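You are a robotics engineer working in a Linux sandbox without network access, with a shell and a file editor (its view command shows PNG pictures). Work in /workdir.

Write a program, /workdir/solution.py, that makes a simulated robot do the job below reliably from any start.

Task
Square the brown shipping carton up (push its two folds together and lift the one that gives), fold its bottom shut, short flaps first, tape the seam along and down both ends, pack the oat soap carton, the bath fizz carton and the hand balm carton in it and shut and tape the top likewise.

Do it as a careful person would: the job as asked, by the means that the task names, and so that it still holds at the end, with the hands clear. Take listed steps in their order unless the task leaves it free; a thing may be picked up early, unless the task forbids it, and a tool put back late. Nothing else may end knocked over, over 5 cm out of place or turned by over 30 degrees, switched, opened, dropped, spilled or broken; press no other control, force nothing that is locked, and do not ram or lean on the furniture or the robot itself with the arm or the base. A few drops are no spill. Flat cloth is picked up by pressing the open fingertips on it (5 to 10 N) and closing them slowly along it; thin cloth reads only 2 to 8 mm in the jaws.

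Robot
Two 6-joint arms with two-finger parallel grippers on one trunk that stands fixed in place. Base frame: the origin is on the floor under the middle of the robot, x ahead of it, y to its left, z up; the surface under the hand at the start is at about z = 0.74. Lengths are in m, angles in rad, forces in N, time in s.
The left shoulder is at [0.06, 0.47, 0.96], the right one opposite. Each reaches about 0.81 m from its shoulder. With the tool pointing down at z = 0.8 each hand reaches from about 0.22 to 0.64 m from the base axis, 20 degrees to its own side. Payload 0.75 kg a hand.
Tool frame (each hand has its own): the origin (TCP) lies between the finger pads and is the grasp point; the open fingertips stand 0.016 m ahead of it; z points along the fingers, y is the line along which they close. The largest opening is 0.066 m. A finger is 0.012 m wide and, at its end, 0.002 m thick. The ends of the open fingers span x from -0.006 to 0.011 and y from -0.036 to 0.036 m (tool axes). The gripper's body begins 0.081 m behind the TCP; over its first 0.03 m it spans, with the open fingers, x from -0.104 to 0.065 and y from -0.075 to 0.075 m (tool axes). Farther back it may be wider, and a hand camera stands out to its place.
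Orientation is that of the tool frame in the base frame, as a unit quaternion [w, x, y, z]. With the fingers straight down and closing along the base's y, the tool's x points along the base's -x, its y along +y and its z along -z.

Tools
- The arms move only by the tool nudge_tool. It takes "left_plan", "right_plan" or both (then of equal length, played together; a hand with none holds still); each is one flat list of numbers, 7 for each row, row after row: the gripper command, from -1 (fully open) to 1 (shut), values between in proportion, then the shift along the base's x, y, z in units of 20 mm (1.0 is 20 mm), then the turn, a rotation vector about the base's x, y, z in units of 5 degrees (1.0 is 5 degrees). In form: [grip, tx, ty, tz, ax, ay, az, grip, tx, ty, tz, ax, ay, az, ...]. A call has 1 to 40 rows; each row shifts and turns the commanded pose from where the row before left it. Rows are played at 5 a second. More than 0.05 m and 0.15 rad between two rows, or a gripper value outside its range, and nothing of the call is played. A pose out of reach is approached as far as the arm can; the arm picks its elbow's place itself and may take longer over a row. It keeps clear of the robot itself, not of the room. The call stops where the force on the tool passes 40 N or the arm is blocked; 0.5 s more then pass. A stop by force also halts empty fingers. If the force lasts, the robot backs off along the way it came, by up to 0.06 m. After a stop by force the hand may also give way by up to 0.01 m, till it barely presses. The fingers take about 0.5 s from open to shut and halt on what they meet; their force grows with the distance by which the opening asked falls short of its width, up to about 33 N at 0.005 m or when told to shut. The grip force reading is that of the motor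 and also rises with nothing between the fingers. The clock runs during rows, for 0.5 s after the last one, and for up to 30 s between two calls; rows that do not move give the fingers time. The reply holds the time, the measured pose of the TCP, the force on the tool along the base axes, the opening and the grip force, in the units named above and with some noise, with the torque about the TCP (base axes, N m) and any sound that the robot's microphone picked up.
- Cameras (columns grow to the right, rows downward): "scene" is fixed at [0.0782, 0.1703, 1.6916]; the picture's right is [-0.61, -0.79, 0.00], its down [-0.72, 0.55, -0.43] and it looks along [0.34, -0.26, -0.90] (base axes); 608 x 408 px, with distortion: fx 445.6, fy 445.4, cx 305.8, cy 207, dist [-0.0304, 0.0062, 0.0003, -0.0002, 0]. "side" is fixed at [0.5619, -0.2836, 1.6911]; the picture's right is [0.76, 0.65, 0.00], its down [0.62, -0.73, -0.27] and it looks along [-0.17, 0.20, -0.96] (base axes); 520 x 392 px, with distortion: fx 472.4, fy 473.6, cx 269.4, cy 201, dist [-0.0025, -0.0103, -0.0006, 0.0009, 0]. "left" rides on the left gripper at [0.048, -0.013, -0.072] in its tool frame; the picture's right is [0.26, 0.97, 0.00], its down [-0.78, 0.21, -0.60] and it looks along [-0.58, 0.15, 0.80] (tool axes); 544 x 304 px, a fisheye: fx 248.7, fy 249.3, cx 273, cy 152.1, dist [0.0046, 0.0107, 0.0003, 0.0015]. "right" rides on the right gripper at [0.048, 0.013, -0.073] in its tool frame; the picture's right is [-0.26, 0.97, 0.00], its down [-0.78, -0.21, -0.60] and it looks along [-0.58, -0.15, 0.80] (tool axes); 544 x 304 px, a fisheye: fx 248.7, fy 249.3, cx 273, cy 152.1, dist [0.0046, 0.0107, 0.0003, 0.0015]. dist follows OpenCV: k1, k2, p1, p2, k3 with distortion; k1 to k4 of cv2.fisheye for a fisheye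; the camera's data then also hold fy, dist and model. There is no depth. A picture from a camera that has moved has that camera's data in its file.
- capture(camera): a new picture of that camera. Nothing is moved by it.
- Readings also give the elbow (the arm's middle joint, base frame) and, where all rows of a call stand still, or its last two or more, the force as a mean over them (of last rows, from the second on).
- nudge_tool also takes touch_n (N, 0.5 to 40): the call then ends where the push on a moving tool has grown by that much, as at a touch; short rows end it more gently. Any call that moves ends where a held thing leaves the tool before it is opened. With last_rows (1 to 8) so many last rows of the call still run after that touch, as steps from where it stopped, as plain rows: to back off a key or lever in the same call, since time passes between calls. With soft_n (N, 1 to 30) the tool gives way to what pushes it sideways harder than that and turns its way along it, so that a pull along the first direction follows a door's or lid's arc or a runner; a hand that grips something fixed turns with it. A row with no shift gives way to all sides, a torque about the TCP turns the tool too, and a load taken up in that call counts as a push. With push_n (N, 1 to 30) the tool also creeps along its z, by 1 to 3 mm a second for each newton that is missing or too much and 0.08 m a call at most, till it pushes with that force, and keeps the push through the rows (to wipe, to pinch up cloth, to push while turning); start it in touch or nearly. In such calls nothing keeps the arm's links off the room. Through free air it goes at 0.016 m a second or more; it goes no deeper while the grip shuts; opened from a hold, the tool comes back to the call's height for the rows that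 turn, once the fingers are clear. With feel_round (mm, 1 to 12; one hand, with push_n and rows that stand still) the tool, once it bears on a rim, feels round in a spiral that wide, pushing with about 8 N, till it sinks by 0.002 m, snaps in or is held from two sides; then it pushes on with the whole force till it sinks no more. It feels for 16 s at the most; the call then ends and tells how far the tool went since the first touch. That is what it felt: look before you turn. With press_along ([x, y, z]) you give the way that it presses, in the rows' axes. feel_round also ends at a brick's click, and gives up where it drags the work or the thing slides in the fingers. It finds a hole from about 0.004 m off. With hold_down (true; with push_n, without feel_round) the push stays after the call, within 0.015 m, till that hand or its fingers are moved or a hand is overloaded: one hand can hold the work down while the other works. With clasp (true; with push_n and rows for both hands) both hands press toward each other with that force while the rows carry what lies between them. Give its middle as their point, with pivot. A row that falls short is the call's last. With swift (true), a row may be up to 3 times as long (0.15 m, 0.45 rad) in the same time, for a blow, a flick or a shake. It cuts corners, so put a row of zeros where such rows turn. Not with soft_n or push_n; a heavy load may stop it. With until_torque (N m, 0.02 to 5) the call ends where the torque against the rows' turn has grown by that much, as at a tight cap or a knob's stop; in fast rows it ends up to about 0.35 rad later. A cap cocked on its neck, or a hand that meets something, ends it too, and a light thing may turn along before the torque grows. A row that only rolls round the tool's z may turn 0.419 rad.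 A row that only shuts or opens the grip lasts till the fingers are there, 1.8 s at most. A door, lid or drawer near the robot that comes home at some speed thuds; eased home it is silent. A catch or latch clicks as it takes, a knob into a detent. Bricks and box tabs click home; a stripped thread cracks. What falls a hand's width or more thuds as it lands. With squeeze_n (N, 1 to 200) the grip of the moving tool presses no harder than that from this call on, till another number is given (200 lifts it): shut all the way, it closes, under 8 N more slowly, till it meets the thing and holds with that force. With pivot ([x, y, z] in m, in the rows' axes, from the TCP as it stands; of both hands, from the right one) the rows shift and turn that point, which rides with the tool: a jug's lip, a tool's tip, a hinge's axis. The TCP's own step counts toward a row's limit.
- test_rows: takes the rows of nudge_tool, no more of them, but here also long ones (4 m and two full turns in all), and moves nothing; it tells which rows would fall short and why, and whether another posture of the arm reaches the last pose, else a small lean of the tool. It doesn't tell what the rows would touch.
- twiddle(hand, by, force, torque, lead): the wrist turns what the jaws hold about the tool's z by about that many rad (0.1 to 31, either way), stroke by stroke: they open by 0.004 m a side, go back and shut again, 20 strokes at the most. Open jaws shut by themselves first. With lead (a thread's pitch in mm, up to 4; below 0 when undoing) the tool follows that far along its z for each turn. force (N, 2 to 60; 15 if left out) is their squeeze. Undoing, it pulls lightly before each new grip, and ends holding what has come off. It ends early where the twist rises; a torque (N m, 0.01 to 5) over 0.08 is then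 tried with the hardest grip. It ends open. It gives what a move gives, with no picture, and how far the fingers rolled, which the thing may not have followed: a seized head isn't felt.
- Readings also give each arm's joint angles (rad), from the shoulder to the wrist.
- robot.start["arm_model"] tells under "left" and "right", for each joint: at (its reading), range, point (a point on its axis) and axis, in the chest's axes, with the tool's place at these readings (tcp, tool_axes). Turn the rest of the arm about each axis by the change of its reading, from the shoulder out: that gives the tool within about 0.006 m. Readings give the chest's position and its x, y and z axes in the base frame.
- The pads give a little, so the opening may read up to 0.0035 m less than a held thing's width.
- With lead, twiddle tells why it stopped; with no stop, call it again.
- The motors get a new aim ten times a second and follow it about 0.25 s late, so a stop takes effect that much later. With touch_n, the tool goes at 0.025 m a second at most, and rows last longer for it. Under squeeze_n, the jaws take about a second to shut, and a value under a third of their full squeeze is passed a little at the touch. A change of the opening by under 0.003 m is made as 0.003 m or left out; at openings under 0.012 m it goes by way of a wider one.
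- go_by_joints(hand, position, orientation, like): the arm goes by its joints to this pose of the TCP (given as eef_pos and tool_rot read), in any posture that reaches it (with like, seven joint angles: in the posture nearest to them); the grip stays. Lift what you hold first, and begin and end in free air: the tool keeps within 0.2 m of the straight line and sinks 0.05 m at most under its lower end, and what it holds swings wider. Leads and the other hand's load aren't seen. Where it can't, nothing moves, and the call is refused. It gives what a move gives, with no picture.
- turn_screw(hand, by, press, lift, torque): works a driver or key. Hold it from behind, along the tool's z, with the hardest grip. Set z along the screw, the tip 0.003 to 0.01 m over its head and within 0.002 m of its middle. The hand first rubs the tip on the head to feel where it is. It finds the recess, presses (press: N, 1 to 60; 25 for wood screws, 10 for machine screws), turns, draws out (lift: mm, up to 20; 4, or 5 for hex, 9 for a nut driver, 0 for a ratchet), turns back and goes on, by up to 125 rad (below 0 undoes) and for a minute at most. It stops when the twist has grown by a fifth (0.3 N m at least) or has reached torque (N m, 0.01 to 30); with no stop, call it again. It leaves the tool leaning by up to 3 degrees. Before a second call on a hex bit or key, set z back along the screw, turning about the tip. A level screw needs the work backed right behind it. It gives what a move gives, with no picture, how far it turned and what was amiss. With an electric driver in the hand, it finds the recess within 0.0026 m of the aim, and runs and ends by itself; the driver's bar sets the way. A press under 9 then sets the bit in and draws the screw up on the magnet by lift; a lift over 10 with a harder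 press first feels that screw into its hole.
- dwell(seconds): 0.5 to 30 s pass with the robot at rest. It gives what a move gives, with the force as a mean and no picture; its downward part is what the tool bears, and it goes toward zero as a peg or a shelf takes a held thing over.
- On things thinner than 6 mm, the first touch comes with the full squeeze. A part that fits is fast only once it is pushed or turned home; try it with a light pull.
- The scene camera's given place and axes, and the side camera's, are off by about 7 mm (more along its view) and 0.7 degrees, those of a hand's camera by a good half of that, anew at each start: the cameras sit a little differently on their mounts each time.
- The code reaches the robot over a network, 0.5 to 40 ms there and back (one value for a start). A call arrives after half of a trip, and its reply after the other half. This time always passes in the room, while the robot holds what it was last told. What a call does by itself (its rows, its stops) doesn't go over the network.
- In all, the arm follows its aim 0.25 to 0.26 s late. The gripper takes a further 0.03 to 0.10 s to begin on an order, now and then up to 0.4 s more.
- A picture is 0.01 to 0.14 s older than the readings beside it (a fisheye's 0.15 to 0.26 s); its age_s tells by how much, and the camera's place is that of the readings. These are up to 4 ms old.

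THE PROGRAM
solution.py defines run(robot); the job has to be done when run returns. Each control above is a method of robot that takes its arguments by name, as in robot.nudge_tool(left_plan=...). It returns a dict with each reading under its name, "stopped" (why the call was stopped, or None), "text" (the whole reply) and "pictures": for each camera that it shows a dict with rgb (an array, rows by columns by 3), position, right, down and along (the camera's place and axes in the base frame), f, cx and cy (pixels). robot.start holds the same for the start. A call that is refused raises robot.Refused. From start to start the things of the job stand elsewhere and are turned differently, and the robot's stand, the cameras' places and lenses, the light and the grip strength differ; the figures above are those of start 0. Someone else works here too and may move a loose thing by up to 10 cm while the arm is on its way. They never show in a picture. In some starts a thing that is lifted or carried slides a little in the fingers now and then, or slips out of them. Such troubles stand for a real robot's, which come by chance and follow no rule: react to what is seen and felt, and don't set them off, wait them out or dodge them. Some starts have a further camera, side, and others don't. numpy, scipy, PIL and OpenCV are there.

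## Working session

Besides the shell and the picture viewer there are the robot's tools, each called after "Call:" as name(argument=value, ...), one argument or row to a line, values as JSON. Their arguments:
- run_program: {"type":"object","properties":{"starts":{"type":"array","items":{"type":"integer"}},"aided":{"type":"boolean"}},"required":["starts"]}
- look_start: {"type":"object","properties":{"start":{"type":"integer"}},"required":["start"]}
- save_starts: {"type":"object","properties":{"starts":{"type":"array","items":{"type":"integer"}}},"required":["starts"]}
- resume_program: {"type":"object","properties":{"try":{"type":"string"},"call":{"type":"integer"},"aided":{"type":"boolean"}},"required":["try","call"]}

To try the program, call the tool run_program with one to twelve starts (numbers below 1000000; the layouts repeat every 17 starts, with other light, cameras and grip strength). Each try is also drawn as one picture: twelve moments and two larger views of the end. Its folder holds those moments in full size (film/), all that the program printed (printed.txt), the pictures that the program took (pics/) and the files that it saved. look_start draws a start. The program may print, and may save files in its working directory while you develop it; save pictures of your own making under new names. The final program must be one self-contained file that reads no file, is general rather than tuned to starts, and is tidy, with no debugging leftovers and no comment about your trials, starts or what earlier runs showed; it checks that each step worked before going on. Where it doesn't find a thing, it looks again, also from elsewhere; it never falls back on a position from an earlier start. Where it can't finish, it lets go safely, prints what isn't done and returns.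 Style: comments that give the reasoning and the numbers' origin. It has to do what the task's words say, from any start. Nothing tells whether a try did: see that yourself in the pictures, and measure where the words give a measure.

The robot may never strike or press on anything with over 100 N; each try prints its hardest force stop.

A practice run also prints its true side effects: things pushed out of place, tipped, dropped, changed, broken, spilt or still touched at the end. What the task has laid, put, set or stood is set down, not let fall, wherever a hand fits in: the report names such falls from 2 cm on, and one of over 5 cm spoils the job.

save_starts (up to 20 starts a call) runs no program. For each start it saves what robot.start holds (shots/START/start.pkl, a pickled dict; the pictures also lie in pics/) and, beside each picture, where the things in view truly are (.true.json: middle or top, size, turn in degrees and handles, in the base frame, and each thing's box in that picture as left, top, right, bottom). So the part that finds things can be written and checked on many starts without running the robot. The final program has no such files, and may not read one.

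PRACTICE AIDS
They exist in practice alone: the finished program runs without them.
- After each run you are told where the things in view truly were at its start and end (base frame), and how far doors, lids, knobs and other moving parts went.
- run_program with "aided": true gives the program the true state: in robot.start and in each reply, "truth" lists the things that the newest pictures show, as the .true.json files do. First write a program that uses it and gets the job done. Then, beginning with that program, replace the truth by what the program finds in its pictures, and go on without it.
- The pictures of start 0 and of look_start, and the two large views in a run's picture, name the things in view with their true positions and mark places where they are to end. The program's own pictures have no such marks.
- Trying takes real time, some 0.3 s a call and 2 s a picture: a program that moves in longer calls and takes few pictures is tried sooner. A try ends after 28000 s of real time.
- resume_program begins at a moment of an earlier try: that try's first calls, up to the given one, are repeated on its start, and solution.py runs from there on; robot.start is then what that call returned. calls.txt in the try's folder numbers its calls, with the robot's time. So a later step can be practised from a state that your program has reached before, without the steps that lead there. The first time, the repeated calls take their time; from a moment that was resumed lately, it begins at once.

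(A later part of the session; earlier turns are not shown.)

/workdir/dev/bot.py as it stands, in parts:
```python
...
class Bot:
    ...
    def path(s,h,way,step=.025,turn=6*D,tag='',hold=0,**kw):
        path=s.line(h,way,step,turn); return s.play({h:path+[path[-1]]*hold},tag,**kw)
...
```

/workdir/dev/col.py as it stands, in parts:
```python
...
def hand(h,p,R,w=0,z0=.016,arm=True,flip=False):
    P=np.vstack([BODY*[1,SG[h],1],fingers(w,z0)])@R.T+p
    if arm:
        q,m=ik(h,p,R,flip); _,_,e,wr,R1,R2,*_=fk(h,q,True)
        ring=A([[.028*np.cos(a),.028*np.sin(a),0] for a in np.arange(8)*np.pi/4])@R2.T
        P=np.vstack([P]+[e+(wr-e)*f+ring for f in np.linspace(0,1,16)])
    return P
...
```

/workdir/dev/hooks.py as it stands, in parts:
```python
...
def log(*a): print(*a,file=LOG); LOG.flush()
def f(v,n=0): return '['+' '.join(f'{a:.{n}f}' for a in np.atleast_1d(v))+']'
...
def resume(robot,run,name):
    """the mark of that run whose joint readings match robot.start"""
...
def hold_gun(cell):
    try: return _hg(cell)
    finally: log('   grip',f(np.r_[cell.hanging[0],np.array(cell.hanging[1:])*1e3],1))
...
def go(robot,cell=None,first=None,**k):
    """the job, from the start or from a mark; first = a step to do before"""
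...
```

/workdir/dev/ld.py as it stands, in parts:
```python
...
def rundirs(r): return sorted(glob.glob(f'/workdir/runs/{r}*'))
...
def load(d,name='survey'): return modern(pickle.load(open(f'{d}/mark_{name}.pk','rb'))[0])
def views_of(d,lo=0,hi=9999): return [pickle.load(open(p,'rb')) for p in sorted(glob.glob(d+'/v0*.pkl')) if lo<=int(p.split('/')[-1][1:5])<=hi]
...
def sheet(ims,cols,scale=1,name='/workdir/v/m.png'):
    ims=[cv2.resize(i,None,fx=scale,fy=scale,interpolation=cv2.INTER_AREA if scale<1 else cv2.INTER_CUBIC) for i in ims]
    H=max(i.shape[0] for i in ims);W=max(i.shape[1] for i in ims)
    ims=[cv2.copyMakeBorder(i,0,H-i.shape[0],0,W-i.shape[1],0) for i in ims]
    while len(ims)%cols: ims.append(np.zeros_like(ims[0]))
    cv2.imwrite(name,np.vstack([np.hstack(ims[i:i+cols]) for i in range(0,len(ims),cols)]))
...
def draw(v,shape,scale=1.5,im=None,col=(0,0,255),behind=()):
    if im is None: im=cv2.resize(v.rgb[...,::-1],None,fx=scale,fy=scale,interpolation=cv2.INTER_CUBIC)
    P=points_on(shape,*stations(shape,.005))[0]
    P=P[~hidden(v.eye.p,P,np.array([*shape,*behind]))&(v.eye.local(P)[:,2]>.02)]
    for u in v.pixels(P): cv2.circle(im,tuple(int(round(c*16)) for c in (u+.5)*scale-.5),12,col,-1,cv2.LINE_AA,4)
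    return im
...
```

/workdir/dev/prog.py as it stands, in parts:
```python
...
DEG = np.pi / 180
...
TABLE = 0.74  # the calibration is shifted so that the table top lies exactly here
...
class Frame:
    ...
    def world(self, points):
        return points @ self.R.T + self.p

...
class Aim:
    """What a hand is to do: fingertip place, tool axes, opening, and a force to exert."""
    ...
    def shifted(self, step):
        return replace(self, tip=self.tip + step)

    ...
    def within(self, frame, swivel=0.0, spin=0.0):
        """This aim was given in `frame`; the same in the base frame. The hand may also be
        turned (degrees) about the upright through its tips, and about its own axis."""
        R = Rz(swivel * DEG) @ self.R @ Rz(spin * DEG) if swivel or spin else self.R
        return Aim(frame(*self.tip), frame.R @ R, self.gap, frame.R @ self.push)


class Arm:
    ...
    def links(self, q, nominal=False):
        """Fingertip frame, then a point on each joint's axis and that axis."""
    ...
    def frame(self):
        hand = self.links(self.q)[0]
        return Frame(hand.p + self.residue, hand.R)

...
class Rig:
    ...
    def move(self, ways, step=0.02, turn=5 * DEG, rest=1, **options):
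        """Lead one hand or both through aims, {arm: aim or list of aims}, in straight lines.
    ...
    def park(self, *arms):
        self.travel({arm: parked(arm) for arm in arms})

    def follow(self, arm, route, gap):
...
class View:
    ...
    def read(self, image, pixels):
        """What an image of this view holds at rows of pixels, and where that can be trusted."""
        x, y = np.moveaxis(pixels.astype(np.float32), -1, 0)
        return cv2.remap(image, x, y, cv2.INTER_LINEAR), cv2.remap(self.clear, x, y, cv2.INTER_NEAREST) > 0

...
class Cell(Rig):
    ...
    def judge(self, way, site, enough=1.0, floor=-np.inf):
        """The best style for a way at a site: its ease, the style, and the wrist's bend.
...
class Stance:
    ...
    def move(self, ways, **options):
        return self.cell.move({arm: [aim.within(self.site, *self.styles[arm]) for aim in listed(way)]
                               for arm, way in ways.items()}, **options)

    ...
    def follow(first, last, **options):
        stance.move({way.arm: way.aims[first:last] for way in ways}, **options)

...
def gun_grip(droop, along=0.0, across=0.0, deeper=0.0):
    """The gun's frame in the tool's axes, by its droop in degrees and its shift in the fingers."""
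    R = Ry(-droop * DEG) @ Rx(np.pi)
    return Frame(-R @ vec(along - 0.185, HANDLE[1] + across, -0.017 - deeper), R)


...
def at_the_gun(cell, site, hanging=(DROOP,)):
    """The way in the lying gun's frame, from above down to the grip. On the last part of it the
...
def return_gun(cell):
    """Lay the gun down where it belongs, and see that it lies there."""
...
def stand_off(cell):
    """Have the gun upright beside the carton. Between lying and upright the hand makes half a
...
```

```bash
cd /workdir && cat > solution.py <<'EOF'
import sys; sys.path.insert(0,'/workdir/dev')
from hooks import *
def sit(cell):
    try: prog.hold_gun(cell)
    except Trouble as e: log(e)
def test(cell):
    R=cell.right
    sit(cell); stand_off(cell); sit(cell)
    cell.park(cell.left)
    way=at_the_gun(cell,cell.home,cell.hanging)
    _,style,bend=cell.judge(way,cell.home)
    aims=[a.within(cell.home,*style) for a in way.aims]
    route=cell.route(R,aims[0],bend,40); log('route',np.array(route)/DEG)
    for a,b in zip(route,route[1:]):
        for q in np.linspace(a,b,9)[1:]:
            h=R.links(q)[0]; cell.move({R:Aim(h.p,h.R,0)},step=0.025,turn=7*DEG,rest=0); sit(cell)
            G=R.frame@gun_grip(*cell.hanging); log('   up in gun',f(G.R[2],2),'low',f((R.frame.world(R.held)[:,2].min()-TABLE)*1e3))
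def run(robot):
    cell=resume(robot,'097_start138','306')
    go(robot,cell,first=test,stop=lambda what,name,cell: name!='test',patience=0,goods=0)
EOF
```

```text
(no output)
```

Call:
resume_program(
  try="097_start138",
  call=306,
  aided=true,
)

```text
start 138: the program ran to its end; ended at 493 s after 19 calls; force stops 0; side effects: none; picture: runs/098_start138/film.png
truly, at the start (base frame, m): oat soap carton middle [0.34, 0.063, 0.764], turned -76.0 degrees; brown shipping carton inside top [0.267, -0.254, 0.818], turned -69.0 degrees; bath fizz carton middle [0.423, 0.068, 0.768], turned -76.0 degrees; hand balm carton middle [0.499, 0.093, 0.765], turned -76.0 degrees; brown shipping carton back wall middle [0.361, -0.378, 0.751], turned to 178.0 degrees (shut 90.0, open 0.0); brown shipping carton back top flap middle [0.444, -0.347, 0.751], turned to 0.0 degrees (shut 90.0, open 0.0); brown shipping carton back bottom flap middle [0.278, -0.41, 0.751], turned to 0.0 degrees (shut 90.0, open 0.0); red tape gun middle [0.328, -0.621, 0.769], turned 7.0 degrees; carton leaflet middle [0.664, -0.302, 0.873], turned -95.0 degrees; brown shipping carton front top flap middle [0.392, -0.207, 0.742], turned to 0.0 degrees (shut 90.0, open 0.0); brown shipping carton front bottom flap middle [0.225, -0.269, 0.742], turned to 0.0 degrees (shut 90.0, open 0.0); brown shipping carton left wall middle [0.296, -0.205, 0.748], turned to 2.0 degrees (shut 90.0, open 0.0); brown shipping carton left top flap middle [0.376, -0.175, 0.748], turned to 0.0 degrees (shut 90.0, open 0.0); brown shipping carton left bottom flap middle [0.217, -0.235, 0.748], turned to 0.0 degrees (shut 90.0, open 0.0)
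truly, at the end (base frame, m): brown shipping carton middle [0.295, -0.239, 0.866], turned -31.0 degrees; oat soap carton middle [0.34, 0.063, 0.764], turned -76.0 degrees; brown shipping carton inside top [0.335, -0.174, 0.911], turned -31.0 degrees; bath fizz carton middle [0.423, 0.068, 0.768], turned -76.0 degrees; hand balm carton middle [0.499, 0.093, 0.765], turned -76.0 degrees; red tape gun middle [0.44, -0.485, 0.769], turned 134.0 degrees; brown shipping carton right wall middle [0.433, -0.234, 0.866], turned to 87.8 degrees (shut 90.0, open 0.0); brown shipping carton right bottom flap middle [0.401, -0.213, 0.913], turned to 91.0 degrees (shut 90.0, open 0.0); brown shipping carton front bottom flap middle [0.315, -0.207, 0.917], turned to 90.3 degrees (shut 90.0, open 0.0); brown shipping carton front top flap middle [0.296, -0.239, 0.778], turned to 0.6 degrees (shut 90.0, open 0.0); carton leaflet middle [0.664, -0.302, 0.873], turned -95.0 degrees; brown shipping carton back bottom flap middle [0.361, -0.144, 0.917], turned to 90.3 degrees (shut 90.0, open 0.0)
truly, parts that move: brown shipping carton back wall turns from 90 (shut) to 0 (open) degrees: 178 at the start, 45 to 178 on the way, 92.2 at the end; brown shipping carton back top flap turns from 90 (shut) to 0 (open) degrees: 0 at the start, -1.6 to 1.7 on the way, 0.6 at the end; brown shipping carton back bottom flap turns from 90 (shut) to 0 (open) degrees: 0 at the start, 0 to 90.4 on the way, 90.3 at the end; brown shipping carton front top flap turns from 90 (shut) to 0 (open) degrees: 0 at the start, -0.5 to 2.7 on the way, 0.6 at the end; brown shipping carton front bottom flap turns from 90 (shut) to 0 (open) degrees: 0 at the start, 0 to 90.4 on the way, 90.3 at the end; brown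 shipping carton left wall turns from 90 (shut) to 0 (open) degrees: 2 at the start, 2 to 135 on the way, 87.8 at the end; brown shipping carton left top flap turns from 90 (shut) to 0 (open) degrees: 0 at the start, 0 to 0 on the way, 0 at the end; brown shipping carton left bottom flap turns from 90 (shut) to 0 (open) degrees: 0 at the start, 0 to 157.4 on the way, 90.4 at the end
[#323 t491] Trouble while first: the tape gun slipped out of the right hand
stopped at 324
calls 324 t 491 wall 635
```

```bash
cd /workdir && grep " grip" runs/097_start138/log.txt | head -3; sed -E 's/C\[.*red/red/' runs/098_start138/log.txt | cut -c1-170 | head -50
```

```text
   grip [50.0 1.7 1.7 -2.8]
   grip [50.2 1.7 1.6 -2.6]
   grip [48.7 3.7 1.5 0.2]
resume /workdir/runs/097_start138/mark_306.pk 0.0
STEP first test wall 594s
#307 nu init:43 t470 r[0.178 -0.052 1.146] e[4 -2 -6][0 0 -0] F[0 2 -6] w23 
#308 ca init:43 t470   bB90 bT1 bW92 fB90 fT1 lB90 lT0 lW88 rB91 rW88 red [0.195, -0.087, 1.113] y-30 t90
   grip [48.0 3.0 2.0 2.0]
the tape gun does not sit well in the hand
#309 nu stand_off:1999 t473 r[0.163 -0.111 1.269] e[-1 1 -1][0 0 0] F[-0 0 -6] w22 
#310 nu stand_off:1999 t475 r[0.318 -0.192 1.188] e[1 1 1][0 -0 -0] F[2 2 -1] w22 
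#311 nu stand_off:1999 t477 r[0.410 -0.334 1.132] e[-1 -1 -0][-0 -0 -0] F[2 1 -3] w22 
#312 nu stand_off:1999 t479 r[0.437 -0.519 1.111] e[-1 -4 -1][-0 0 -0] F[2 -2 -3] w22 
#313 nu stand_off:1999 t481 r[0.437 -0.517 0.995] e[0 -3 1][-0 -0 0] F[-1 -0 -3] w22 
#314 nu init:43 t482 r[0.437 -0.517 0.995] e[0 -3 0][-0 -0 0] F[0 -1 -4] w22 
#315 ca init:43 t482   red [0.422, -0.541, 0.947] y77 t92
   grip [50.4 -6.7 1.2 -5.6]
#316 go go_by_joints:575 t484 l[0.450 0.180 1.032] e[2 1 -2][0 0 0] F[3 -2 0] w49 
#317 go go_by_joints:575 t486 l[0.300 0.450 1.031] e[0 -0 1][-0 -0 -0] F[2 -0 1] w49 
route [[-22.953  -13.0321 124.3008  41.7996  46.7938 -71.2196]
 [-48.0212 -13.2042 135.0519  25.1404  47.9388 108.8788]]
#318 nu test:16 t487 r[0.425 -0.538 0.981] e[-1 -3 -1][-0 0 -0] F[1 -0 -4] w22 
#319 nu init:43 t488 r[0.424 -0.538 0.980] e[-2 -3 -2][-0 0 -0] F[1 -1 -3] w22 
#320 ca init:43 t488   red [0.398, -0.548, 0.931] y106 t87
   grip [50.6 -5.1 1.4 -4.5]
   up in gun [-0.97 -0.23 0.05] low [43]
#321 nu test:16 t490 r[0.412 -0.556 0.971] e[1 -1 1][0 -0 -0] F[-0 0 -3] w22 
#322 nu init:43 t491 r[0.411 -0.556 0.971] e[0 -1 1][0 -0 -0] F[0 1 -4] w22 
#323 ca init:43 t491   bB90 fB90 fT1 lB90 red [0.38, -0.549, 0.925] y96 t80
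   grip [50.2 -4.5 1.5 -4.4]
   up in gun [-0.89 -0.42 0.19] low [50]
REFUSED test:16 the tape gun slipped out of the right hand
PRINT Trouble while first: the tape gun slipped out of the right hand
#324 ca peek:47 t491   red [0.44, -0.485, 0.768] y134 t176
MARK 324 call 324
```

```bash
cd /workdir && cat > solution.py <<'EOF'
import sys; sys.path.insert(0,'/workdir/dev')
from hooks import *
def sit(cell):
    try: prog.hold_gun(cell)
    except Trouble as e: log(e)
def test(cell):
    R=cell.right
    stand_off(cell); sit(cell)
    a=R.aim
    for k in range(5):
        cell.move({R:[a.shifted(0.12*Z),a]},step=0.02)
    sit(cell)
    return_gun(cell)
def run(robot):
    cell=resume(robot,'097_start138','306')
    go(robot,cell,first=test,stop=lambda what,name,cell: name!='test',patience=0,goods=0)
EOF
```

```text
(no output)
```

Call:
resume_program(
  try="097_start138",
  call=306,
  aided=true,
)

```text
start 138: the program ran to its end; ended at 538 s after 39 calls; force stops 0; side effects: none; picture: runs/099_start138/film.png
truly, at the start (base frame, m): oat soap carton middle [0.34, 0.063, 0.764], turned -76.0 degrees; brown shipping carton inside top [0.267, -0.254, 0.818], turned -69.0 degrees; bath fizz carton middle [0.423, 0.068, 0.768], turned -76.0 degrees; hand balm carton middle [0.499, 0.093, 0.765], turned -76.0 degrees; brown shipping carton back wall middle [0.361, -0.378, 0.751], turned to 178.0 degrees (shut 90.0, open 0.0); brown shipping carton back top flap middle [0.444, -0.347, 0.751], turned to 0.0 degrees (shut 90.0, open 0.0); brown shipping carton back bottom flap middle [0.278, -0.41, 0.751], turned to 0.0 degrees (shut 90.0, open 0.0); red tape gun middle [0.328, -0.621, 0.769], turned 7.0 degrees; carton leaflet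 middle [0.664, -0.302, 0.873], turned -95.0 degrees; brown shipping carton front top flap middle [0.392, -0.207, 0.742], turned to 0.0 degrees (shut 90.0, open 0.0); brown shipping carton front bottom flap middle [0.225, -0.269, 0.742], turned to 0.0 degrees (shut 90.0, open 0.0); brown shipping carton left wall middle [0.296, -0.205, 0.748], turned to 2.0 degrees (shut 90.0, open 0.0); brown shipping carton left top flap middle [0.376, -0.175, 0.748], turned to 0.0 degrees (shut 90.0, open 0.0); brown shipping carton left bottom flap middle [0.217, -0.235, 0.748], turned to 0.0 degrees (shut 90.0, open 0.0)
truly, at the end (base frame, m): brown shipping carton middle [0.295, -0.239, 0.866], turned -31.0 degrees; oat soap carton middle [0.34, 0.063, 0.764], turned -76.0 degrees; brown shipping carton inside top [0.335, -0.174, 0.911], turned -31.0 degrees; bath fizz carton middle [0.423, 0.068, 0.768], turned -76.0 degrees; hand balm carton middle [0.499, 0.093, 0.765], turned -76.0 degrees; red tape gun middle [0.326, -0.62, 0.769], turned 7.0 degrees
truly, parts that move: brown shipping carton back wall turns from 90 (shut) to 0 (open) degrees: 178 at the start, 92.2 to 178 on the way, 92.2 at the end; brown shipping carton back top flap turns from 90 (shut) to 0 (open) degrees: 0 at the start, 0 to 0.6 on the way, 0.6 at the end; brown shipping carton back bottom flap turns from 90 (shut) to 0 (open) degrees: 0 at the start, 0 to 90.3 on the way, 90.3 at the end; brown shipping carton front top flap turns from 90 (shut) to 0 (open) degrees: 0 at the start, 0 to 0.6 on the way, 0.6 at the end; brown shipping carton front bottom flap turns from 90 (shut) to 0 (open) degrees: 0 at the start, 0 to 90.3 on the way, 90.3 at the end; brown shipping carton left wall turns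 from 90 (shut) to 0 (open) degrees: 2 at the start, 2 to 87.8 on the way, 87.8 at the end; brown shipping carton left top flap turns from 90 (shut) to 0 (open) degrees: 0 at the start, 0 to 0 on the way, 0 at the end; brown shipping carton left bottom flap turns from 90 (shut) to 0 (open) degrees: 0 at the start, 0 to 90.4 on the way, 90.4 at the end
stopped at 345
calls 345 t 538 wall 98
```

```bash
cd /workdir && sed -E 's/C\[.*red/red/' runs/099_start138/log.txt | cut -c1-170 | head -50
```

```text
resume /workdir/runs/097_start138/mark_306.pk 0.0
STEP first test wall 4s
#307 nu stand_off:1999 t472 r[0.197 -0.114 1.252] e[-2 -0 0][0 0 -0] F[0 -2 -8] w23 
#308 nu stand_off:1999 t474 r[0.347 -0.216 1.189] e[-1 1 -2][0 -0 -0] F[3 3 -2] w23 
#309 nu stand_off:1999 t476 r[0.418 -0.359 1.159] e[1 -1 1][-0 -0 -0] F[2 0 -2] w22 
#310 nu stand_off:1999 t478 r[0.428 -0.517 1.167] e[-2 -2 0][-0 0 -0] F[2 -2 -2] w22 
#311 nu stand_off:1999 t481 r[0.430 -0.521 0.998] e[0 -3 2][-0 -0 -1] F[-0 0 -3] w22 
#312 nu init:43 t482 r[0.430 -0.521 0.997] e[0 -2 1][0 -0 -1] F[0 0 -2] w22 
#313 ca init:43 t482   red [0.415, -0.545, 0.95] y77 t92
   grip [50.6 -6.3 1.1 -5.3]
#314 nu test:11 t485 r[0.429 -0.520 0.998] e[-1 -4 1][-0 -0 -1] F[0 -1 -2] w22 
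#315 nu test:11 t488 r[0.431 -0.518 0.997] e[1 -1 0][-0 -0 -0] F[-1 -0 -3] w22 
#316 nu test:11 t492 r[0.429 -0.520 0.997] e[-1 -4 1][-0 -0 -1] F[0 1 -2] w22 
#317 nu test:11 t495 r[0.431 -0.519 0.996] e[2 -3 -0][-0 -0 -1] F[0 -1 -2] w22 
#318 nu test:11 t498 r[0.432 -0.521 0.997] e[3 -5 0][-0 -0 -0] F[0 -0 -4] w22 
#319 nu init:43 t499 r[0.432 -0.521 0.996] e[2 -5 -0][-0 -0 -0] F[-0 -1 -3] w22 
#320 ca init:43 t499   red [0.418, -0.546, 0.949] y70 t92
   grip [50.4 -6.3 1.1 -5.3]
#321 go go_by_joints:575 t501 l[0.450 0.180 1.032] e[2 1 -2][0 -0 0] F[4 -2 0] w49 
#322 go go_by_joints:575 t502 l[0.301 0.450 1.031] e[1 0 1][0 -0 0] F[2 -1 1] w49 
#323 nu return_gun:1956 t506 r[0.377 -0.591 0.949] e[1 -2 0][-0 -0 0] F[1 -1 -3] w22 
#324 nu return_gun:1956 t510 r[0.306 -0.642 0.909] e[1 -3 2][-1 -0 0] F[-0 -0 -3] w22 
#325 nu return_gun:1957 t511 r[0.305 -0.640 0.907] e[-1 -0 -0][0 0 0] F[-0 -1 -4] w22 
#326 nu return_gun:1958 t514 r[0.299 -0.642 0.829] e[3 -2 3][-0 -1 -0] F[-2 2 -1] w22 
#327 nu return_gun:1960 t518 r[0.287 -0.641 0.764] e[-2 1 -3][0 0 -0] F[1 -1 0] w22 
#328 nu leave_gun:1943 t520 r[0.287 -0.641 0.753] e[-0 -0 -0][0 0 0] F[-0 1 6] w22 stopped in row 11 (right hand): the force on the tool changed by as much as was asked; 
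#329 nu leave_gun:1946 t521 r[0.288 -0.642 0.754] e[1 -1 1][-0 -0 -0] F[-0 -0 -2] w50 
#330 nu leave_gun:1947 t524 r[0.289 -0.642 0.846] e[2 -1 3][-0 -0 0] F[-0 0 -2] w50 
#331 nu look:1310 t525 r[0.289 -0.643 0.846] e[2 -2 3][-0 -0 0] F[0 -1 -2] w66 
#332 go go_by_joints:575 t527 r[0.338 -0.578 0.947] e[-0 0 -0][-0 0 0] F[1 -0 -2] w66 
#333 nu init:43 t528 r[0.338 -0.578 0.947] e[0 0 0][-0 -0 0] F[0 1 -1] w66 
#334 ca init:43 t528   bB90 fB90 fT1 rB91 rT-0 rW88 red [0.326, -0.62, 0.769] y7 t0
#335 go go_by_joints:575 t530 r[0.316 -0.608 0.938] e[0 -1 1][-0 0 -0] F[1 -1 0] w66 
#336 go go_by_joints:575 t531 r[0.291 -0.635 0.931] e[0 -1 1][-0 -0 -0] F[2 -1 1] w66 
#337 nu init:43 t532 r[0.290 -0.635 0.930] e[0 -1 1][-0 -0 -0] F[2 -2 1] w66 
#338 ca init:43 t532   red [0.326, -0.62, 0.769] y7 t0
#339 go go_by_joints:575 t534 r[0.335 -0.688 0.984] e[-0 0 0][-0 0 -0] F[-3 0 -1] w66 
#340 nu init:43 t535 r[0.335 -0.688 0.984] e[-0 -0 0][-0 0 -0] F[-2 2 -1] w66 
#341 ca init:43 t535   red [0.326, -0.62, 0.769] y7 t0
#342 go go_by_joints:575 t536 r[0.257 -0.736 0.917] e[-2 -1 -0][-0 0 0] F[0 3 0] w66 
#343 nu init:43 t538 r[0.257 -0.736 0.917] e[-2 -1 -0][-1 0 0] F[0 2 -0] w66 
#344 ca init:43 t538   red [0.326, -0.62, 0.769] y7 t0
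#345 ca peek:47 t538   red [0.326, -0.62, 0.769] y7 t0
MARK 345 call 345
STEP closing its bottom close wall 98s
MARK stop call 345
```

```bash
cd /workdir && cat > solution.py <<'EOF'
import sys; sys.path.insert(0,'/workdir/dev')
from hooks import *
def sit(cell):
    try: prog.hold_gun(cell)
    except Trouble as e: log(e)
def test(cell):
    R=cell.right
    stand_off(cell); sit(cell)
    a=R.aim
    for k in range(5):
        cell.move({R:[a.shifted(0.12*Z),a]},step=0.02)
    cell.park(cell.left)
    way=at_the_gun(cell,cell.home,cell.hanging)
    _,style,bend=cell.judge(way,cell.home)
    aims=[a.within(cell.home,*style) for a in way.aims]
    route=cell.route(R,aims[0],bend,40); log('route',np.array(route)/DEG)
    for k in range(6):
        cell.follow(R,route,0); sit(cell); cell.follow(R,route[::-1],0); sit(cell)
def run(robot):
    cell=resume(robot,'097_start138','306')
    go(robot,cell,first=test,stop=lambda what,name,cell: name!='test',patience=0,goods=0)
EOF
```

```text
(no output)
```

Call:
resume_program(
  try="097_start138",
  call=306,
  aided=true,
)

```text
start 138: the program ran to its end; ended at 569 s after 45 calls; force stops 0; side effects: none; picture: runs/100_start138/film.png
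truly, at the start (base frame, m): oat soap carton middle [0.34, 0.063, 0.764], turned -76.0 degrees; brown shipping carton inside top [0.267, -0.254, 0.818], turned -69.0 degrees; bath fizz carton middle [0.423, 0.068, 0.768], turned -76.0 degrees; hand balm carton middle [0.499, 0.093, 0.765], turned -76.0 degrees; brown shipping carton back wall middle [0.361, -0.378, 0.751], turned to 178.0 degrees (shut 90.0, open 0.0); brown shipping carton back top flap middle [0.444, -0.347, 0.751], turned to 0.0 degrees (shut 90.0, open 0.0); brown shipping carton back bottom flap middle [0.278, -0.41, 0.751], turned to 0.0 degrees (shut 90.0, open 0.0); red tape gun middle [0.328, -0.621, 0.769], turned 7.0 degrees; carton leaflet middle [0.664, -0.302, 0.873], turned -95.0 degrees; brown shipping carton front top flap middle [0.392, -0.207, 0.742], turned to 0.0 degrees (shut 90.0, open 0.0); brown shipping carton front bottom flap middle [0.225, -0.269, 0.742], turned to 0.0 degrees (shut 90.0, open 0.0); brown shipping carton left wall middle [0.296, -0.205, 0.748], turned to 2.0 degrees (shut 90.0, open 0.0); brown shipping carton left top flap middle [0.376, -0.175, 0.748], turned to 0.0 degrees (shut 90.0, open 0.0); brown shipping carton left bottom flap middle [0.217, -0.235, 0.748], turned to 0.0 degrees (shut 90.0, open 0.0)
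truly, at the end (base frame, m): brown shipping carton middle [0.295, -0.239, 0.866], turned -31.0 degrees; oat soap carton middle [0.34, 0.063, 0.764], turned -76.0 degrees; brown shipping carton inside top [0.335, -0.174, 0.911], turned -31.0 degrees; bath fizz carton middle [0.423, 0.068, 0.768], turned -76.0 degrees; hand balm carton middle [0.499, 0.093, 0.765], turned -76.0 degrees; red tape gun middle [0.502, -0.545, 0.789], turned 145.0 degrees; brown shipping carton right wall middle [0.433, -0.234, 0.866], turned to 87.8 degrees (shut 90.0, open 0.0); brown shipping carton right bottom flap middle [0.401, -0.213, 0.913], turned to 91.0 degrees (shut 90.0, open 0.0); brown shipping carton front bottom flap middle [0.315, -0.207, 0.917], turned to 90.3 degrees (shut 90.0, open 0.0); brown shipping carton right top flap middle [0.433, -0.234, 0.782], turned to -0.0 degrees (shut 90.0, open 0.0); carton leaflet middle [0.664, -0.302, 0.873], turned -95.0 degrees; brown shipping carton back bottom flap middle [0.361, -0.144, 0.917], turned to 90.3 degrees (shut 90.0, open 0.0); brown shipping carton left bottom flap middle [0.274, -0.138, 0.913], turned to 90.4 degrees (shut 90.0, open 0.0)
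truly, parts that move: brown shipping carton back wall turns from 90 (shut) to 0 (open) degrees: 178 at the start, 92.2 to 178 on the way, 92.2 at the end; brown shipping carton back top flap turns from 90 (shut) to 0 (open) degrees: 0 at the start, 0 to 0.6 on the way, 0.6 at the end; brown shipping carton back bottom flap turns from 90 (shut) to 0 (open) degrees: 0 at the start, 0 to 90.3 on the way, 90.3 at the end; brown shipping carton front top flap turns from 90 (shut) to 0 (open) degrees: 0 at the start, 0 to 0.6 on the way, 0.6 at the end; brown shipping carton front bottom flap turns from 90 (shut) to 0 (open) degrees: 0 at the start, 0 to 90.3 on the way, 90.3 at the end; brown shipping carton left wall turns from 90 (shut) to 0 (open) degrees: 2 at the start, 2 to 87.8 on the way, 87.8 at the end; brown shipping carton left top flap turns from 90 (shut) to 0 (open) degrees: 0 at the start, 0 to 0 on the way, 0 at the end; brown shipping carton left bottom flap turns from 90 (shut) to 0 (open) degrees: 0 at the start, 0 to 90.4 on the way, 90.4 at the end
[#349 t567] Trouble while first: the tape gun slipped out of the right hand
stopped at 350
calls 350 t 567 wall 152
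```

```bash
cd /workdir && grep -E "grip|REFUSED|follow|test:|route" runs/100_start138/log.txt | sed -E 's/C\[.*red/red/' | cut -c1-100 | head -70
```

```text
   grip [50.5 -6.4 1.1 -5.4]
#314 nu test:11 t485 r[0.429 -0.520 0.997] e[-0 -3 1][-0 -0 -0] F[0 -1 -2] w22 
#315 nu test:11 t488 r[0.431 -0.519 0.997] e[2 -3 1][-0 -0 -0] F[-0 -1 -2] w22 
#316 nu test:11 t492 r[0.429 -0.520 0.997] e[-0 -4 1][-0 -0 -0] F[0 1 -2] w22 
#317 nu test:11 t495 r[0.431 -0.519 0.996] e[1 -3 -0][-0 -0 -1] F[0 -1 -2] w22 
#318 nu test:11 t498 r[0.432 -0.521 0.996] e[3 -5 -0][-0 -0 -0] F[-0 0 -4] w22 
route [[-24.0485 -14.1542 124.97    41.8308  47.813  -71.8455]
#321 nu test:18 t505 r[0.377 -0.590 0.950] e[1 -0 1][-0 -0 0] F[0 -0 -2] w22 
#322 nu test:18 t508 r[0.306 -0.641 0.908] e[0 -3 1][-0 0 -0] F[0 -1 -4] w22 
   grip [50.4 -4.4 1.0 -4.5]
#325 nu test:18 t514 r[0.378 -0.589 0.948] e[1 0 -0][-0 0 0] F[2 -1 -7] w22 
#326 nu test:18 t518 r[0.431 -0.518 0.996] e[1 -1 -0][-0 -0 -0] F[0 -0 -6] w22 
   grip [50.3 -4.5 0.9 -4.3]
#329 nu test:18 t523 r[0.377 -0.591 0.949] e[1 -2 -0][-0 -0 0] F[0 0 -3] w22 
#330 nu test:18 t526 r[0.305 -0.642 0.908] e[0 -3 2][-1 -0 0] F[-0 -0 -4] w22 
   grip [50.5 -3.9 1.1 -4.2]
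#333 nu test:18 t532 r[0.377 -0.588 0.948] e[1 1 -0][0 0 -0] F[-0 0 -6] w22 
#334 nu test:18 t535 r[0.432 -0.520 0.996] e[1 -3 -0][-0 -0 -0] F[0 0 -5] w22 
   grip [50.6 -4.1 1.0 -4.0]
#337 nu test:18 t541 r[0.376 -0.591 0.948] e[-1 -2 -1][-0 0 0] F[1 -1 -3] w22 
#338 nu test:18 t544 r[0.306 -0.642 0.909] e[1 -3 1][-0 -0 0] F[0 0 -3] w22 
   grip [50.3 -3.9 1.1 -4.1]
#341 nu test:18 t550 r[0.377 -0.591 0.948] e[1 -2 -0][-0 -0 -0] F[0 -0 -6] w22 
#342 nu test:18 t553 r[0.430 -0.516 0.996] e[-0 2 -1][0 -0 -0] F[0 0 -6] w22 
   grip [50.5 -3.7 1.2 -3.7]
#345 nu test:18 t558 r[0.377 -0.592 0.950] e[1 -3 1][-0 -0 0] F[-0 -0 -3] w22 
#346 nu test:18 t562 r[0.306 -0.643 0.907] e[1 -4 1][-0 -0 0] F[1 -0 -4] w22 
   grip [50.4 -3.7 1.1 -4.1]
#349 nu test:18 t567 r[0.377 -0.591 0.949] e[1 -2 0][-0 -0 -0] F[0 -0 -7] w22 
REFUSED test:18 the tape gun slipped out of the right hand
```

```bash
cd /workdir && f(){ awk -v lo=$2 -v hi=$3 '{ if ($1 ~ /^#/) {n=substr($1,2)+0}; if (n>=lo && n<=hi) print }' runs/097_start$1/log.txt | grep -v MARK | sed -E 's/C\[.*red/red/' | cut -c1-${4:-150}; echo; }; f 134 368 377; f 136 264 270; f 139 846 852; f 138 866 875
```

```text
#368 go go_by_joints:575 t505 r[0.397 -0.557 0.867] e[1 -0 0][-0 0 0] F[-1 -0 1] w50 
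#369 go go_by_joints:575 t507 r[0.399 -0.602 0.842] e[0 -1 1][-0 -0 -0] F[-1 1 1] w50 
#370 nu init:43 t508 r[0.400 -0.602 0.842] e[1 -1 1][-0 -0 0] F[-2 1 1] w50 
#371 ca init:43 t508   red [0.448, -0.612, 0.769] y-20 t0
   there tape [0.7 0.7 0.7] 0.8
#372 nu fetch_gun:1928 t510 r[0.396 -0.602 0.791] e[-2 -1 -0][0 -0 -0] F[1 0 0] w50 
#373 nu fetch_gun:1929 t511 r[0.397 -0.599 0.790] e[-1 2 -1][-0 0 0] F[-2 0 -0] w50 
#374 nu fetch_gun:1929 t512 r[0.402 -0.602 0.792] e[3 -1 1][-0 -0 0] F[-2 0 1] w50 
#375 nu fetch_gun:1930 t514 r[0.404 -0.603 0.787] e[-0 -0 -0][0 0 0] F[1 -1 3] w50 stopped in row 4 (right hand): the force on the tool changed by as 
#376 nu fetch_gun:1930 t514 l[0.317 -0.107 0.926] e[9 4 7][0 -0 0] F[4 -4 12] w66 
PRINT Trouble while closing its bottom: stopped in row 4 (right hand): the force on the tool changed by as much as was asked; the commanded pose now l
#377 ca peek:47 t514   red [0.449, -0.612, 0.769] y-19 t0
STEP closing its bottom recover wall 724s

#264 nu take_gun:1897 t367 r[0.423 -0.499 0.750] e[-0 -0 -1][-0 -0 -0] F[0 0 1] w50 
#265 nu take_gun:1898 t369 r[0.423 -0.499 0.749] e[-1 -1 -2][-0 -0 -1] F[0 0 4] w24 
#266 nu fetch_gun:1933 t374 r[0.407 -0.498 0.892] e[-5 -1 -7][-0 1 -0] F[2 1 -5] w22 
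#267 nu fetch_gun:1934 t376 r[0.408 -0.498 0.894] e[-5 -1 -6][-0 1 -0] F[2 -0 -6] w22 
#268 nu init:43 t377 r[0.408 -0.498 0.894] e[-5 -1 -6][-0 1 -0] F[2 0 -5] w22 
#269 ca init:43 t377   red [0.425, -0.479, 0.867] y12 t42
   grip [52.6 11.4 0.8 -17.0]
PRINT Trouble while closing its bottom: the tape gun does not sit well in the hand
#270 ca peek:47 t377   red [0.425, -0.479, 0.867] y12 t42
STEP closing its bottom recover wall 532s

#846 ca init:43 t1216   red [0.444, -0.547, 0.888] y9 t31
   grip [50.2 2.7 1.3 -1.7]
DID fetch_gun
#847 nu stand_off:1999 t1220 r[0.424 -0.544 0.945] e[-2 2 -1][0 0 0] F[1 -1 -5] w22 
#848 nu stand_off:1999 t1224 r[0.432 -0.512 1.000] e[-0 11 6][2 -0 -1] F[1 0 1] w25 
#849 nu run_tape:2009 t1228 r[0.562 -0.255 1.012] e[3 6 12][1 -1 -0] F[-2 -2 2] w22 
#850 nu init:43 t1229 r[0.563 -0.255 1.012] e[3 6 12][1 -1 -1] F[-2 -2 0] w22 
#851 ca init:43 t1229   red [0.561, -0.277, 0.892] y140 t90
   grip [48.0 3.0 2.0 2.0]
PRINT Trouble while closing its top: the tape gun does not sit well in the hand
#852 ca peek:47 t1229   red [0.561, -0.277, 0.892] y140 t90
STEP closing its top recover wall 1714s

#866 nu tuck:1803 t1284 l[0.294 -0.117 0.803] e[-0 -5 13][-1 -0 0] F[-0 -0 -2] w22 | r[0.467 -0.232 0.799] e[6 -0 9][0 -2 0] F[3 0 -1] w21 
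#867 nu tuck:1804 t1285 l[0.302 -0.120 0.818] e[3 -5 18][-2 -1 0] F[-1 4 0] w54 | r[0.461 -0.226 0.807] e[4 2 6][0 -1 -0] F[4 2 -0] w54 
#868 nu tuck:1805 t1290 l[0.240 -0.077 0.949] e[2 -6 11][-1 -0 0] F[2 -4 -1] w64 | r[0.522 -0.273 0.948] e[4 -1 10][1 -1 -0] F[-5 -1 -2] w64 
#869 go go_by_joints:575 t1291 l[0.250 -0.120 0.989] e[2 1 -5][1 0 0] F[0 -0 -1] w64 
#870 nu init:43 t1292 l[0.250 -0.120 0.990] e[2 0 -4][0 0 0] F[1 -1 -1] w64 
#871 ca init:43 t1292   C[0.418, -0.115, 0.792] y-36 t90 bB90 bT0 bW92 fT1 lB90 lT87 lW88 rB90 rT91 rW88 bath[0.405, -0.184, 0.766] y53 t6 cart[0.669,
#872 go go_by_joints:575 t1293 r[0.447 -0.270 1.003] e[0 2 -3][-0 -0 0] F[5 1 1] w64 
#873 nu init:43 t1294 r[0.446 -0.270 1.003] e[-1 1 -2][-0 0 0] F[4 2 0] w64 
#874 ca init:43 t1294   C[0.418, -0.115, 0.792] y-36 t90 bB90 bT0 bW92 fT1 lB90 lT87 lW88 rB90 rT91 rW88 bath[0.405, -0.184, 0.766] y53 t6 cart[0.669,
   find upright n2 (0.06,) found 0.71 at [379 -175] -35.8 off [3 -2] -0.0 truth [4 5] 0.2 h-1.4 skew -1.6 flaps [83 98 0 0] 0.3s
DID tuck
PRINT Trouble while closing its top: the hands have no room there
#875 ca peek:47 t1294   C[0.418, -0.115, 0.792] y-36 t90 bB90 bT0 bW92 fT1 lB90 lT87 lW88 rB90 rT91 rW88 bath[0.405, -0.184, 0.766] y53 t6 cart[0.669,
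STEP closing its top recover wall 1740s
```

```bash
cd /workdir && f(){ awk -v lo=$2 -v hi=$3 '{ if ($1 ~ /^#/) {n=substr($1,2)+0}; if (n>=lo && n<=hi) print }' runs/097_start$1/log.txt | grep -v MARK | sed -E 's/C\[.*red/red/' | cut -c1-${4:-150}; echo; }; f 139 853 868; f 134 296 305 | grep -E "red|there"; cd dev; cat ld.py | head -40
```

```text
#853 nu back_off:2502 t1234 l[0.369 -0.119 0.970] e[3 2 -10][1 1 0] F[1 -1 -3] w66 | r[0.577 -0.270 1.165] e[0 -3 2][-0 -0 -0] F[-2 -0 -5] w22 
#854 go go_by_joints:575 t1236 l[0.452 0.203 1.037] e[2 1 -2][0 0 0] F[3 -2 0] w66 
#855 go go_by_joints:575 t1237 l[0.300 0.450 1.032] e[0 0 2][0 -0 -0] F[2 -0 -0] w66 
#856 nu return_gun:1956 t1241 r[0.556 -0.449 1.029] e[-1 1 1][-0 0 0] F[3 -1 -4] w22 
#857 nu return_gun:1956 t1245 r[0.416 -0.572 0.903] e[6 4 11][-1 -1 1] F[2 -0 -1] w22 
#858 nu return_gun:1957 t1246 r[0.409 -0.573 0.896] e[-3 0 -3][0 1 -0] F[-1 0 1] w22 
#859 nu return_gun:1958 t1252 r[0.557 -0.627 0.821] e[-1 -8 4][0 -0 -1] F[-3 1 0] w22 
#860 nu return_gun:1960 t1255 r[0.546 -0.627 0.752] e[-6 -4 -7][1 1 -1] F[-2 0 5] w22 
#861 nu leave_gun:1943 t1258 r[0.546 -0.627 0.743] e[-0 -0 -0][0 0 0] F[-1 -0 4] w22 stopped in row 11 (right hand): the force on the tool changed by 
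#862 nu leave_gun:1946 t1259 r[0.551 -0.629 0.750] e[5 -2 6][-0 -1 -0] F[3 -1 -2] w50 
#863 nu leave_gun:1947 t1261 r[0.550 -0.629 0.839] e[5 -2 6][-0 -1 -0] F[1 -1 -2] w50 
#864 nu look:1310 t1262 r[0.551 -0.629 0.840] e[5 -2 7][-0 -1 -0] F[2 -0 -1] w66 
#865 go go_by_joints:575 t1263 r[0.605 -0.468 0.908] e[1 5 -4][0 0 0] F[1 1 -2] w66 
#866 nu init:43 t1264 r[0.605 -0.469 0.909] e[1 4 -3][0 0 0] F[0 0 -1] w66 
#867 ca init:43 t1264   red [0.66, -0.596, 0.769] y7 t0
#868 go go_by_joints:575 t1267 r[0.542 -0.531 0.920] e[-1 -0 -4][0 1 -0] F[4 0 -0] w66 

#297 ca init:43 t403   red [0.464, -0.612, 0.769] y-13 t0
#300 ca init:43 t407   red [0.464, -0.612, 0.769] y-13 t0
#305 ca init:43 t413   red [0.464, -0.612, 0.769] y-13 t0
   there tape [0.3 -0.8 0.2] 0.1
import sys,os; sys.path.insert(0,'/workdir/dev'); os.makedirs('/tmp/dry',exist_ok=True); os.chdir('/tmp/dry')
from hooks import *
import glob
def rundirs(r): return sorted(glob.glob(f'/workdir/runs/{r}*'))
def last(): return sorted(glob.glob('/workdir/runs/*'),key=os.path.getmtime)[-1]
def load(d,name='survey'): return modern(pickle.load(open(f'{d}/mark_{name}.pk','rb'))[0])
def views_of(d,lo=0,hi=9999): return [pickle.load(open(p,'rb')) for p in sorted(glob.glob(d+'/v0*.pkl')) if lo<=int(p.split('/')[-1][1:5])<=hi]
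def truth_of(views): return {k:t for v in views for k,t in v.truth.items()}
def sheet(ims,cols,scale=1,name='/workdir/v/m.png'):
    ims=[cv2.resize(i,None,fx=scale,fy=scale,interpolation=cv2.INTER_AREA if scale<1 else cv2.INTER_CUBIC) for i in ims]
    H=max(i.shape[0] for i in ims);W=max(i.shape[1] for i in ims)
    ims=[cv2.copyMakeBorder(i,0,H-i.shape[0],0,W-i.shape[1],0) for i in ims]
    while len(ims)%cols: ims.append(np.zeros_like(ims[0]))
    cv2.imwrite(name,np.vstack([np.hstack(ims[i:i+cols]) for i in range(0,len(ims),cols)]))
def bgr(v,label=None):
    im=v.rgb[...,::-1].copy()
    if label is not None: cv2.putText(im,str(label),(4,16),0,.55,(0,255,255),1)
    return im
def survey_data():
    for d in rundirs('042')+rundirs('043'):
        rig,views,P=load(d)
        for v in views: v.develop()
        yield d.split('start')[-1],rig,views,P,truth_of(views)
def fr(t): return Frame(vec(*t['centre']),Rz(t['yaw']*DEG))
def draw(v,shape,scale=1.5,im=None,col=(0,0,255),behind=()):
    if im is None: im=cv2.resize(v.rgb[...,::-1],None,fx=scale,fy=scale,interpolation=cv2.INTER_CUBIC)
    P=points_on(shape,*stations(shape,.005))[0]
    P=P[~hidden(v.eye.p,P,np.array([*shape,*behind]))&(v.eye.local(P)[:,2]>.02)]
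    for u in v.pixels(P): cv2.circle(im,tuple(int(round(c*16)) for c in (u+.5)*scale-.5),12,col,-1,cv2.LINE_AA,4)
    return im
def why(cell,needs,site):
    o=[]
    for n_,way in enumerate(needs.ways):
        arm=way.arm; e,style,b=cell.judge(way,site); aims=[a.within(site,*style) for a in way.aims]
        room,b=arm.best_bend(aims); q=np.array([arm.solve(a.tip,a.R,b) for a in aims])-arm.errors[:6]
        m=np.minimum(q-LOWEST,HIGHEST-q); m[:,4]=np.minimum(m[:,4],abs(q[:,4])); k,j=np.unravel_index(m.argmin(),m.shape)
        w=[(room/10/DEG,f'{arm.name[0]}{n_}.{k}q{j+1}')]
        for k,a in enumerate(aims):
            P=arm.shape(arm.solve(a.tip,a.R,b),a.gap,way.held,bare=.03)
            if way.load[1]: w.append((arm.reserve(arm.solve(a.tip,a.R,b),way.load)/.8,f'r{n_}.{k}-stall'))
```

```bash
cd /workdir/dev && cat > /tmp/t1.py <<'EOF'
exec(open('/workdir/dev/ld.py').read())
d=rundirs('097_start134')[0]
c=load(d,'377'); print(c.gun.p,c.gun.yaw/DEG,c.gun(-.1448,.0503,0), c.home.p, c.home.yaw/DEG)
vs=views_of(d,355,372); print([(v.n,v.arm.name if hasattr(v,'arm') else '') for v in vs])
ims=[]
for v in vs[-3:]:
    t=v.truth.get('red tape gun'); print(v.n,t and (t['centre'],t['yaw']), f(v.hand.p,3))
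    ims.append(draw(v,c.gun.world(GUN_SHAPE),1.2))
sheet(ims,2)
EOF
python3 /tmp/t1.py
```

```text
[ 0.5446 -0.7182  0.768 ] -29.244629353862003 [ 0.4429 -0.6036  0.768 ] [ 0.5863 -0.6935  0.768 ] -13.337948463171283
[(357, 'left'), (360, 'right'), (363, 'right'), (366, 'right'), (371, 'right')]
363 ([0.448, -0.612, 0.769], -20.0) [0.476 -0.496 0.907]
366 ([0.448, -0.612, 0.769], -20.0) [0.404 -0.519 0.903]
371 ([0.448, -0.612, 0.769], -20.0) [0.400 -0.602 0.842]
```

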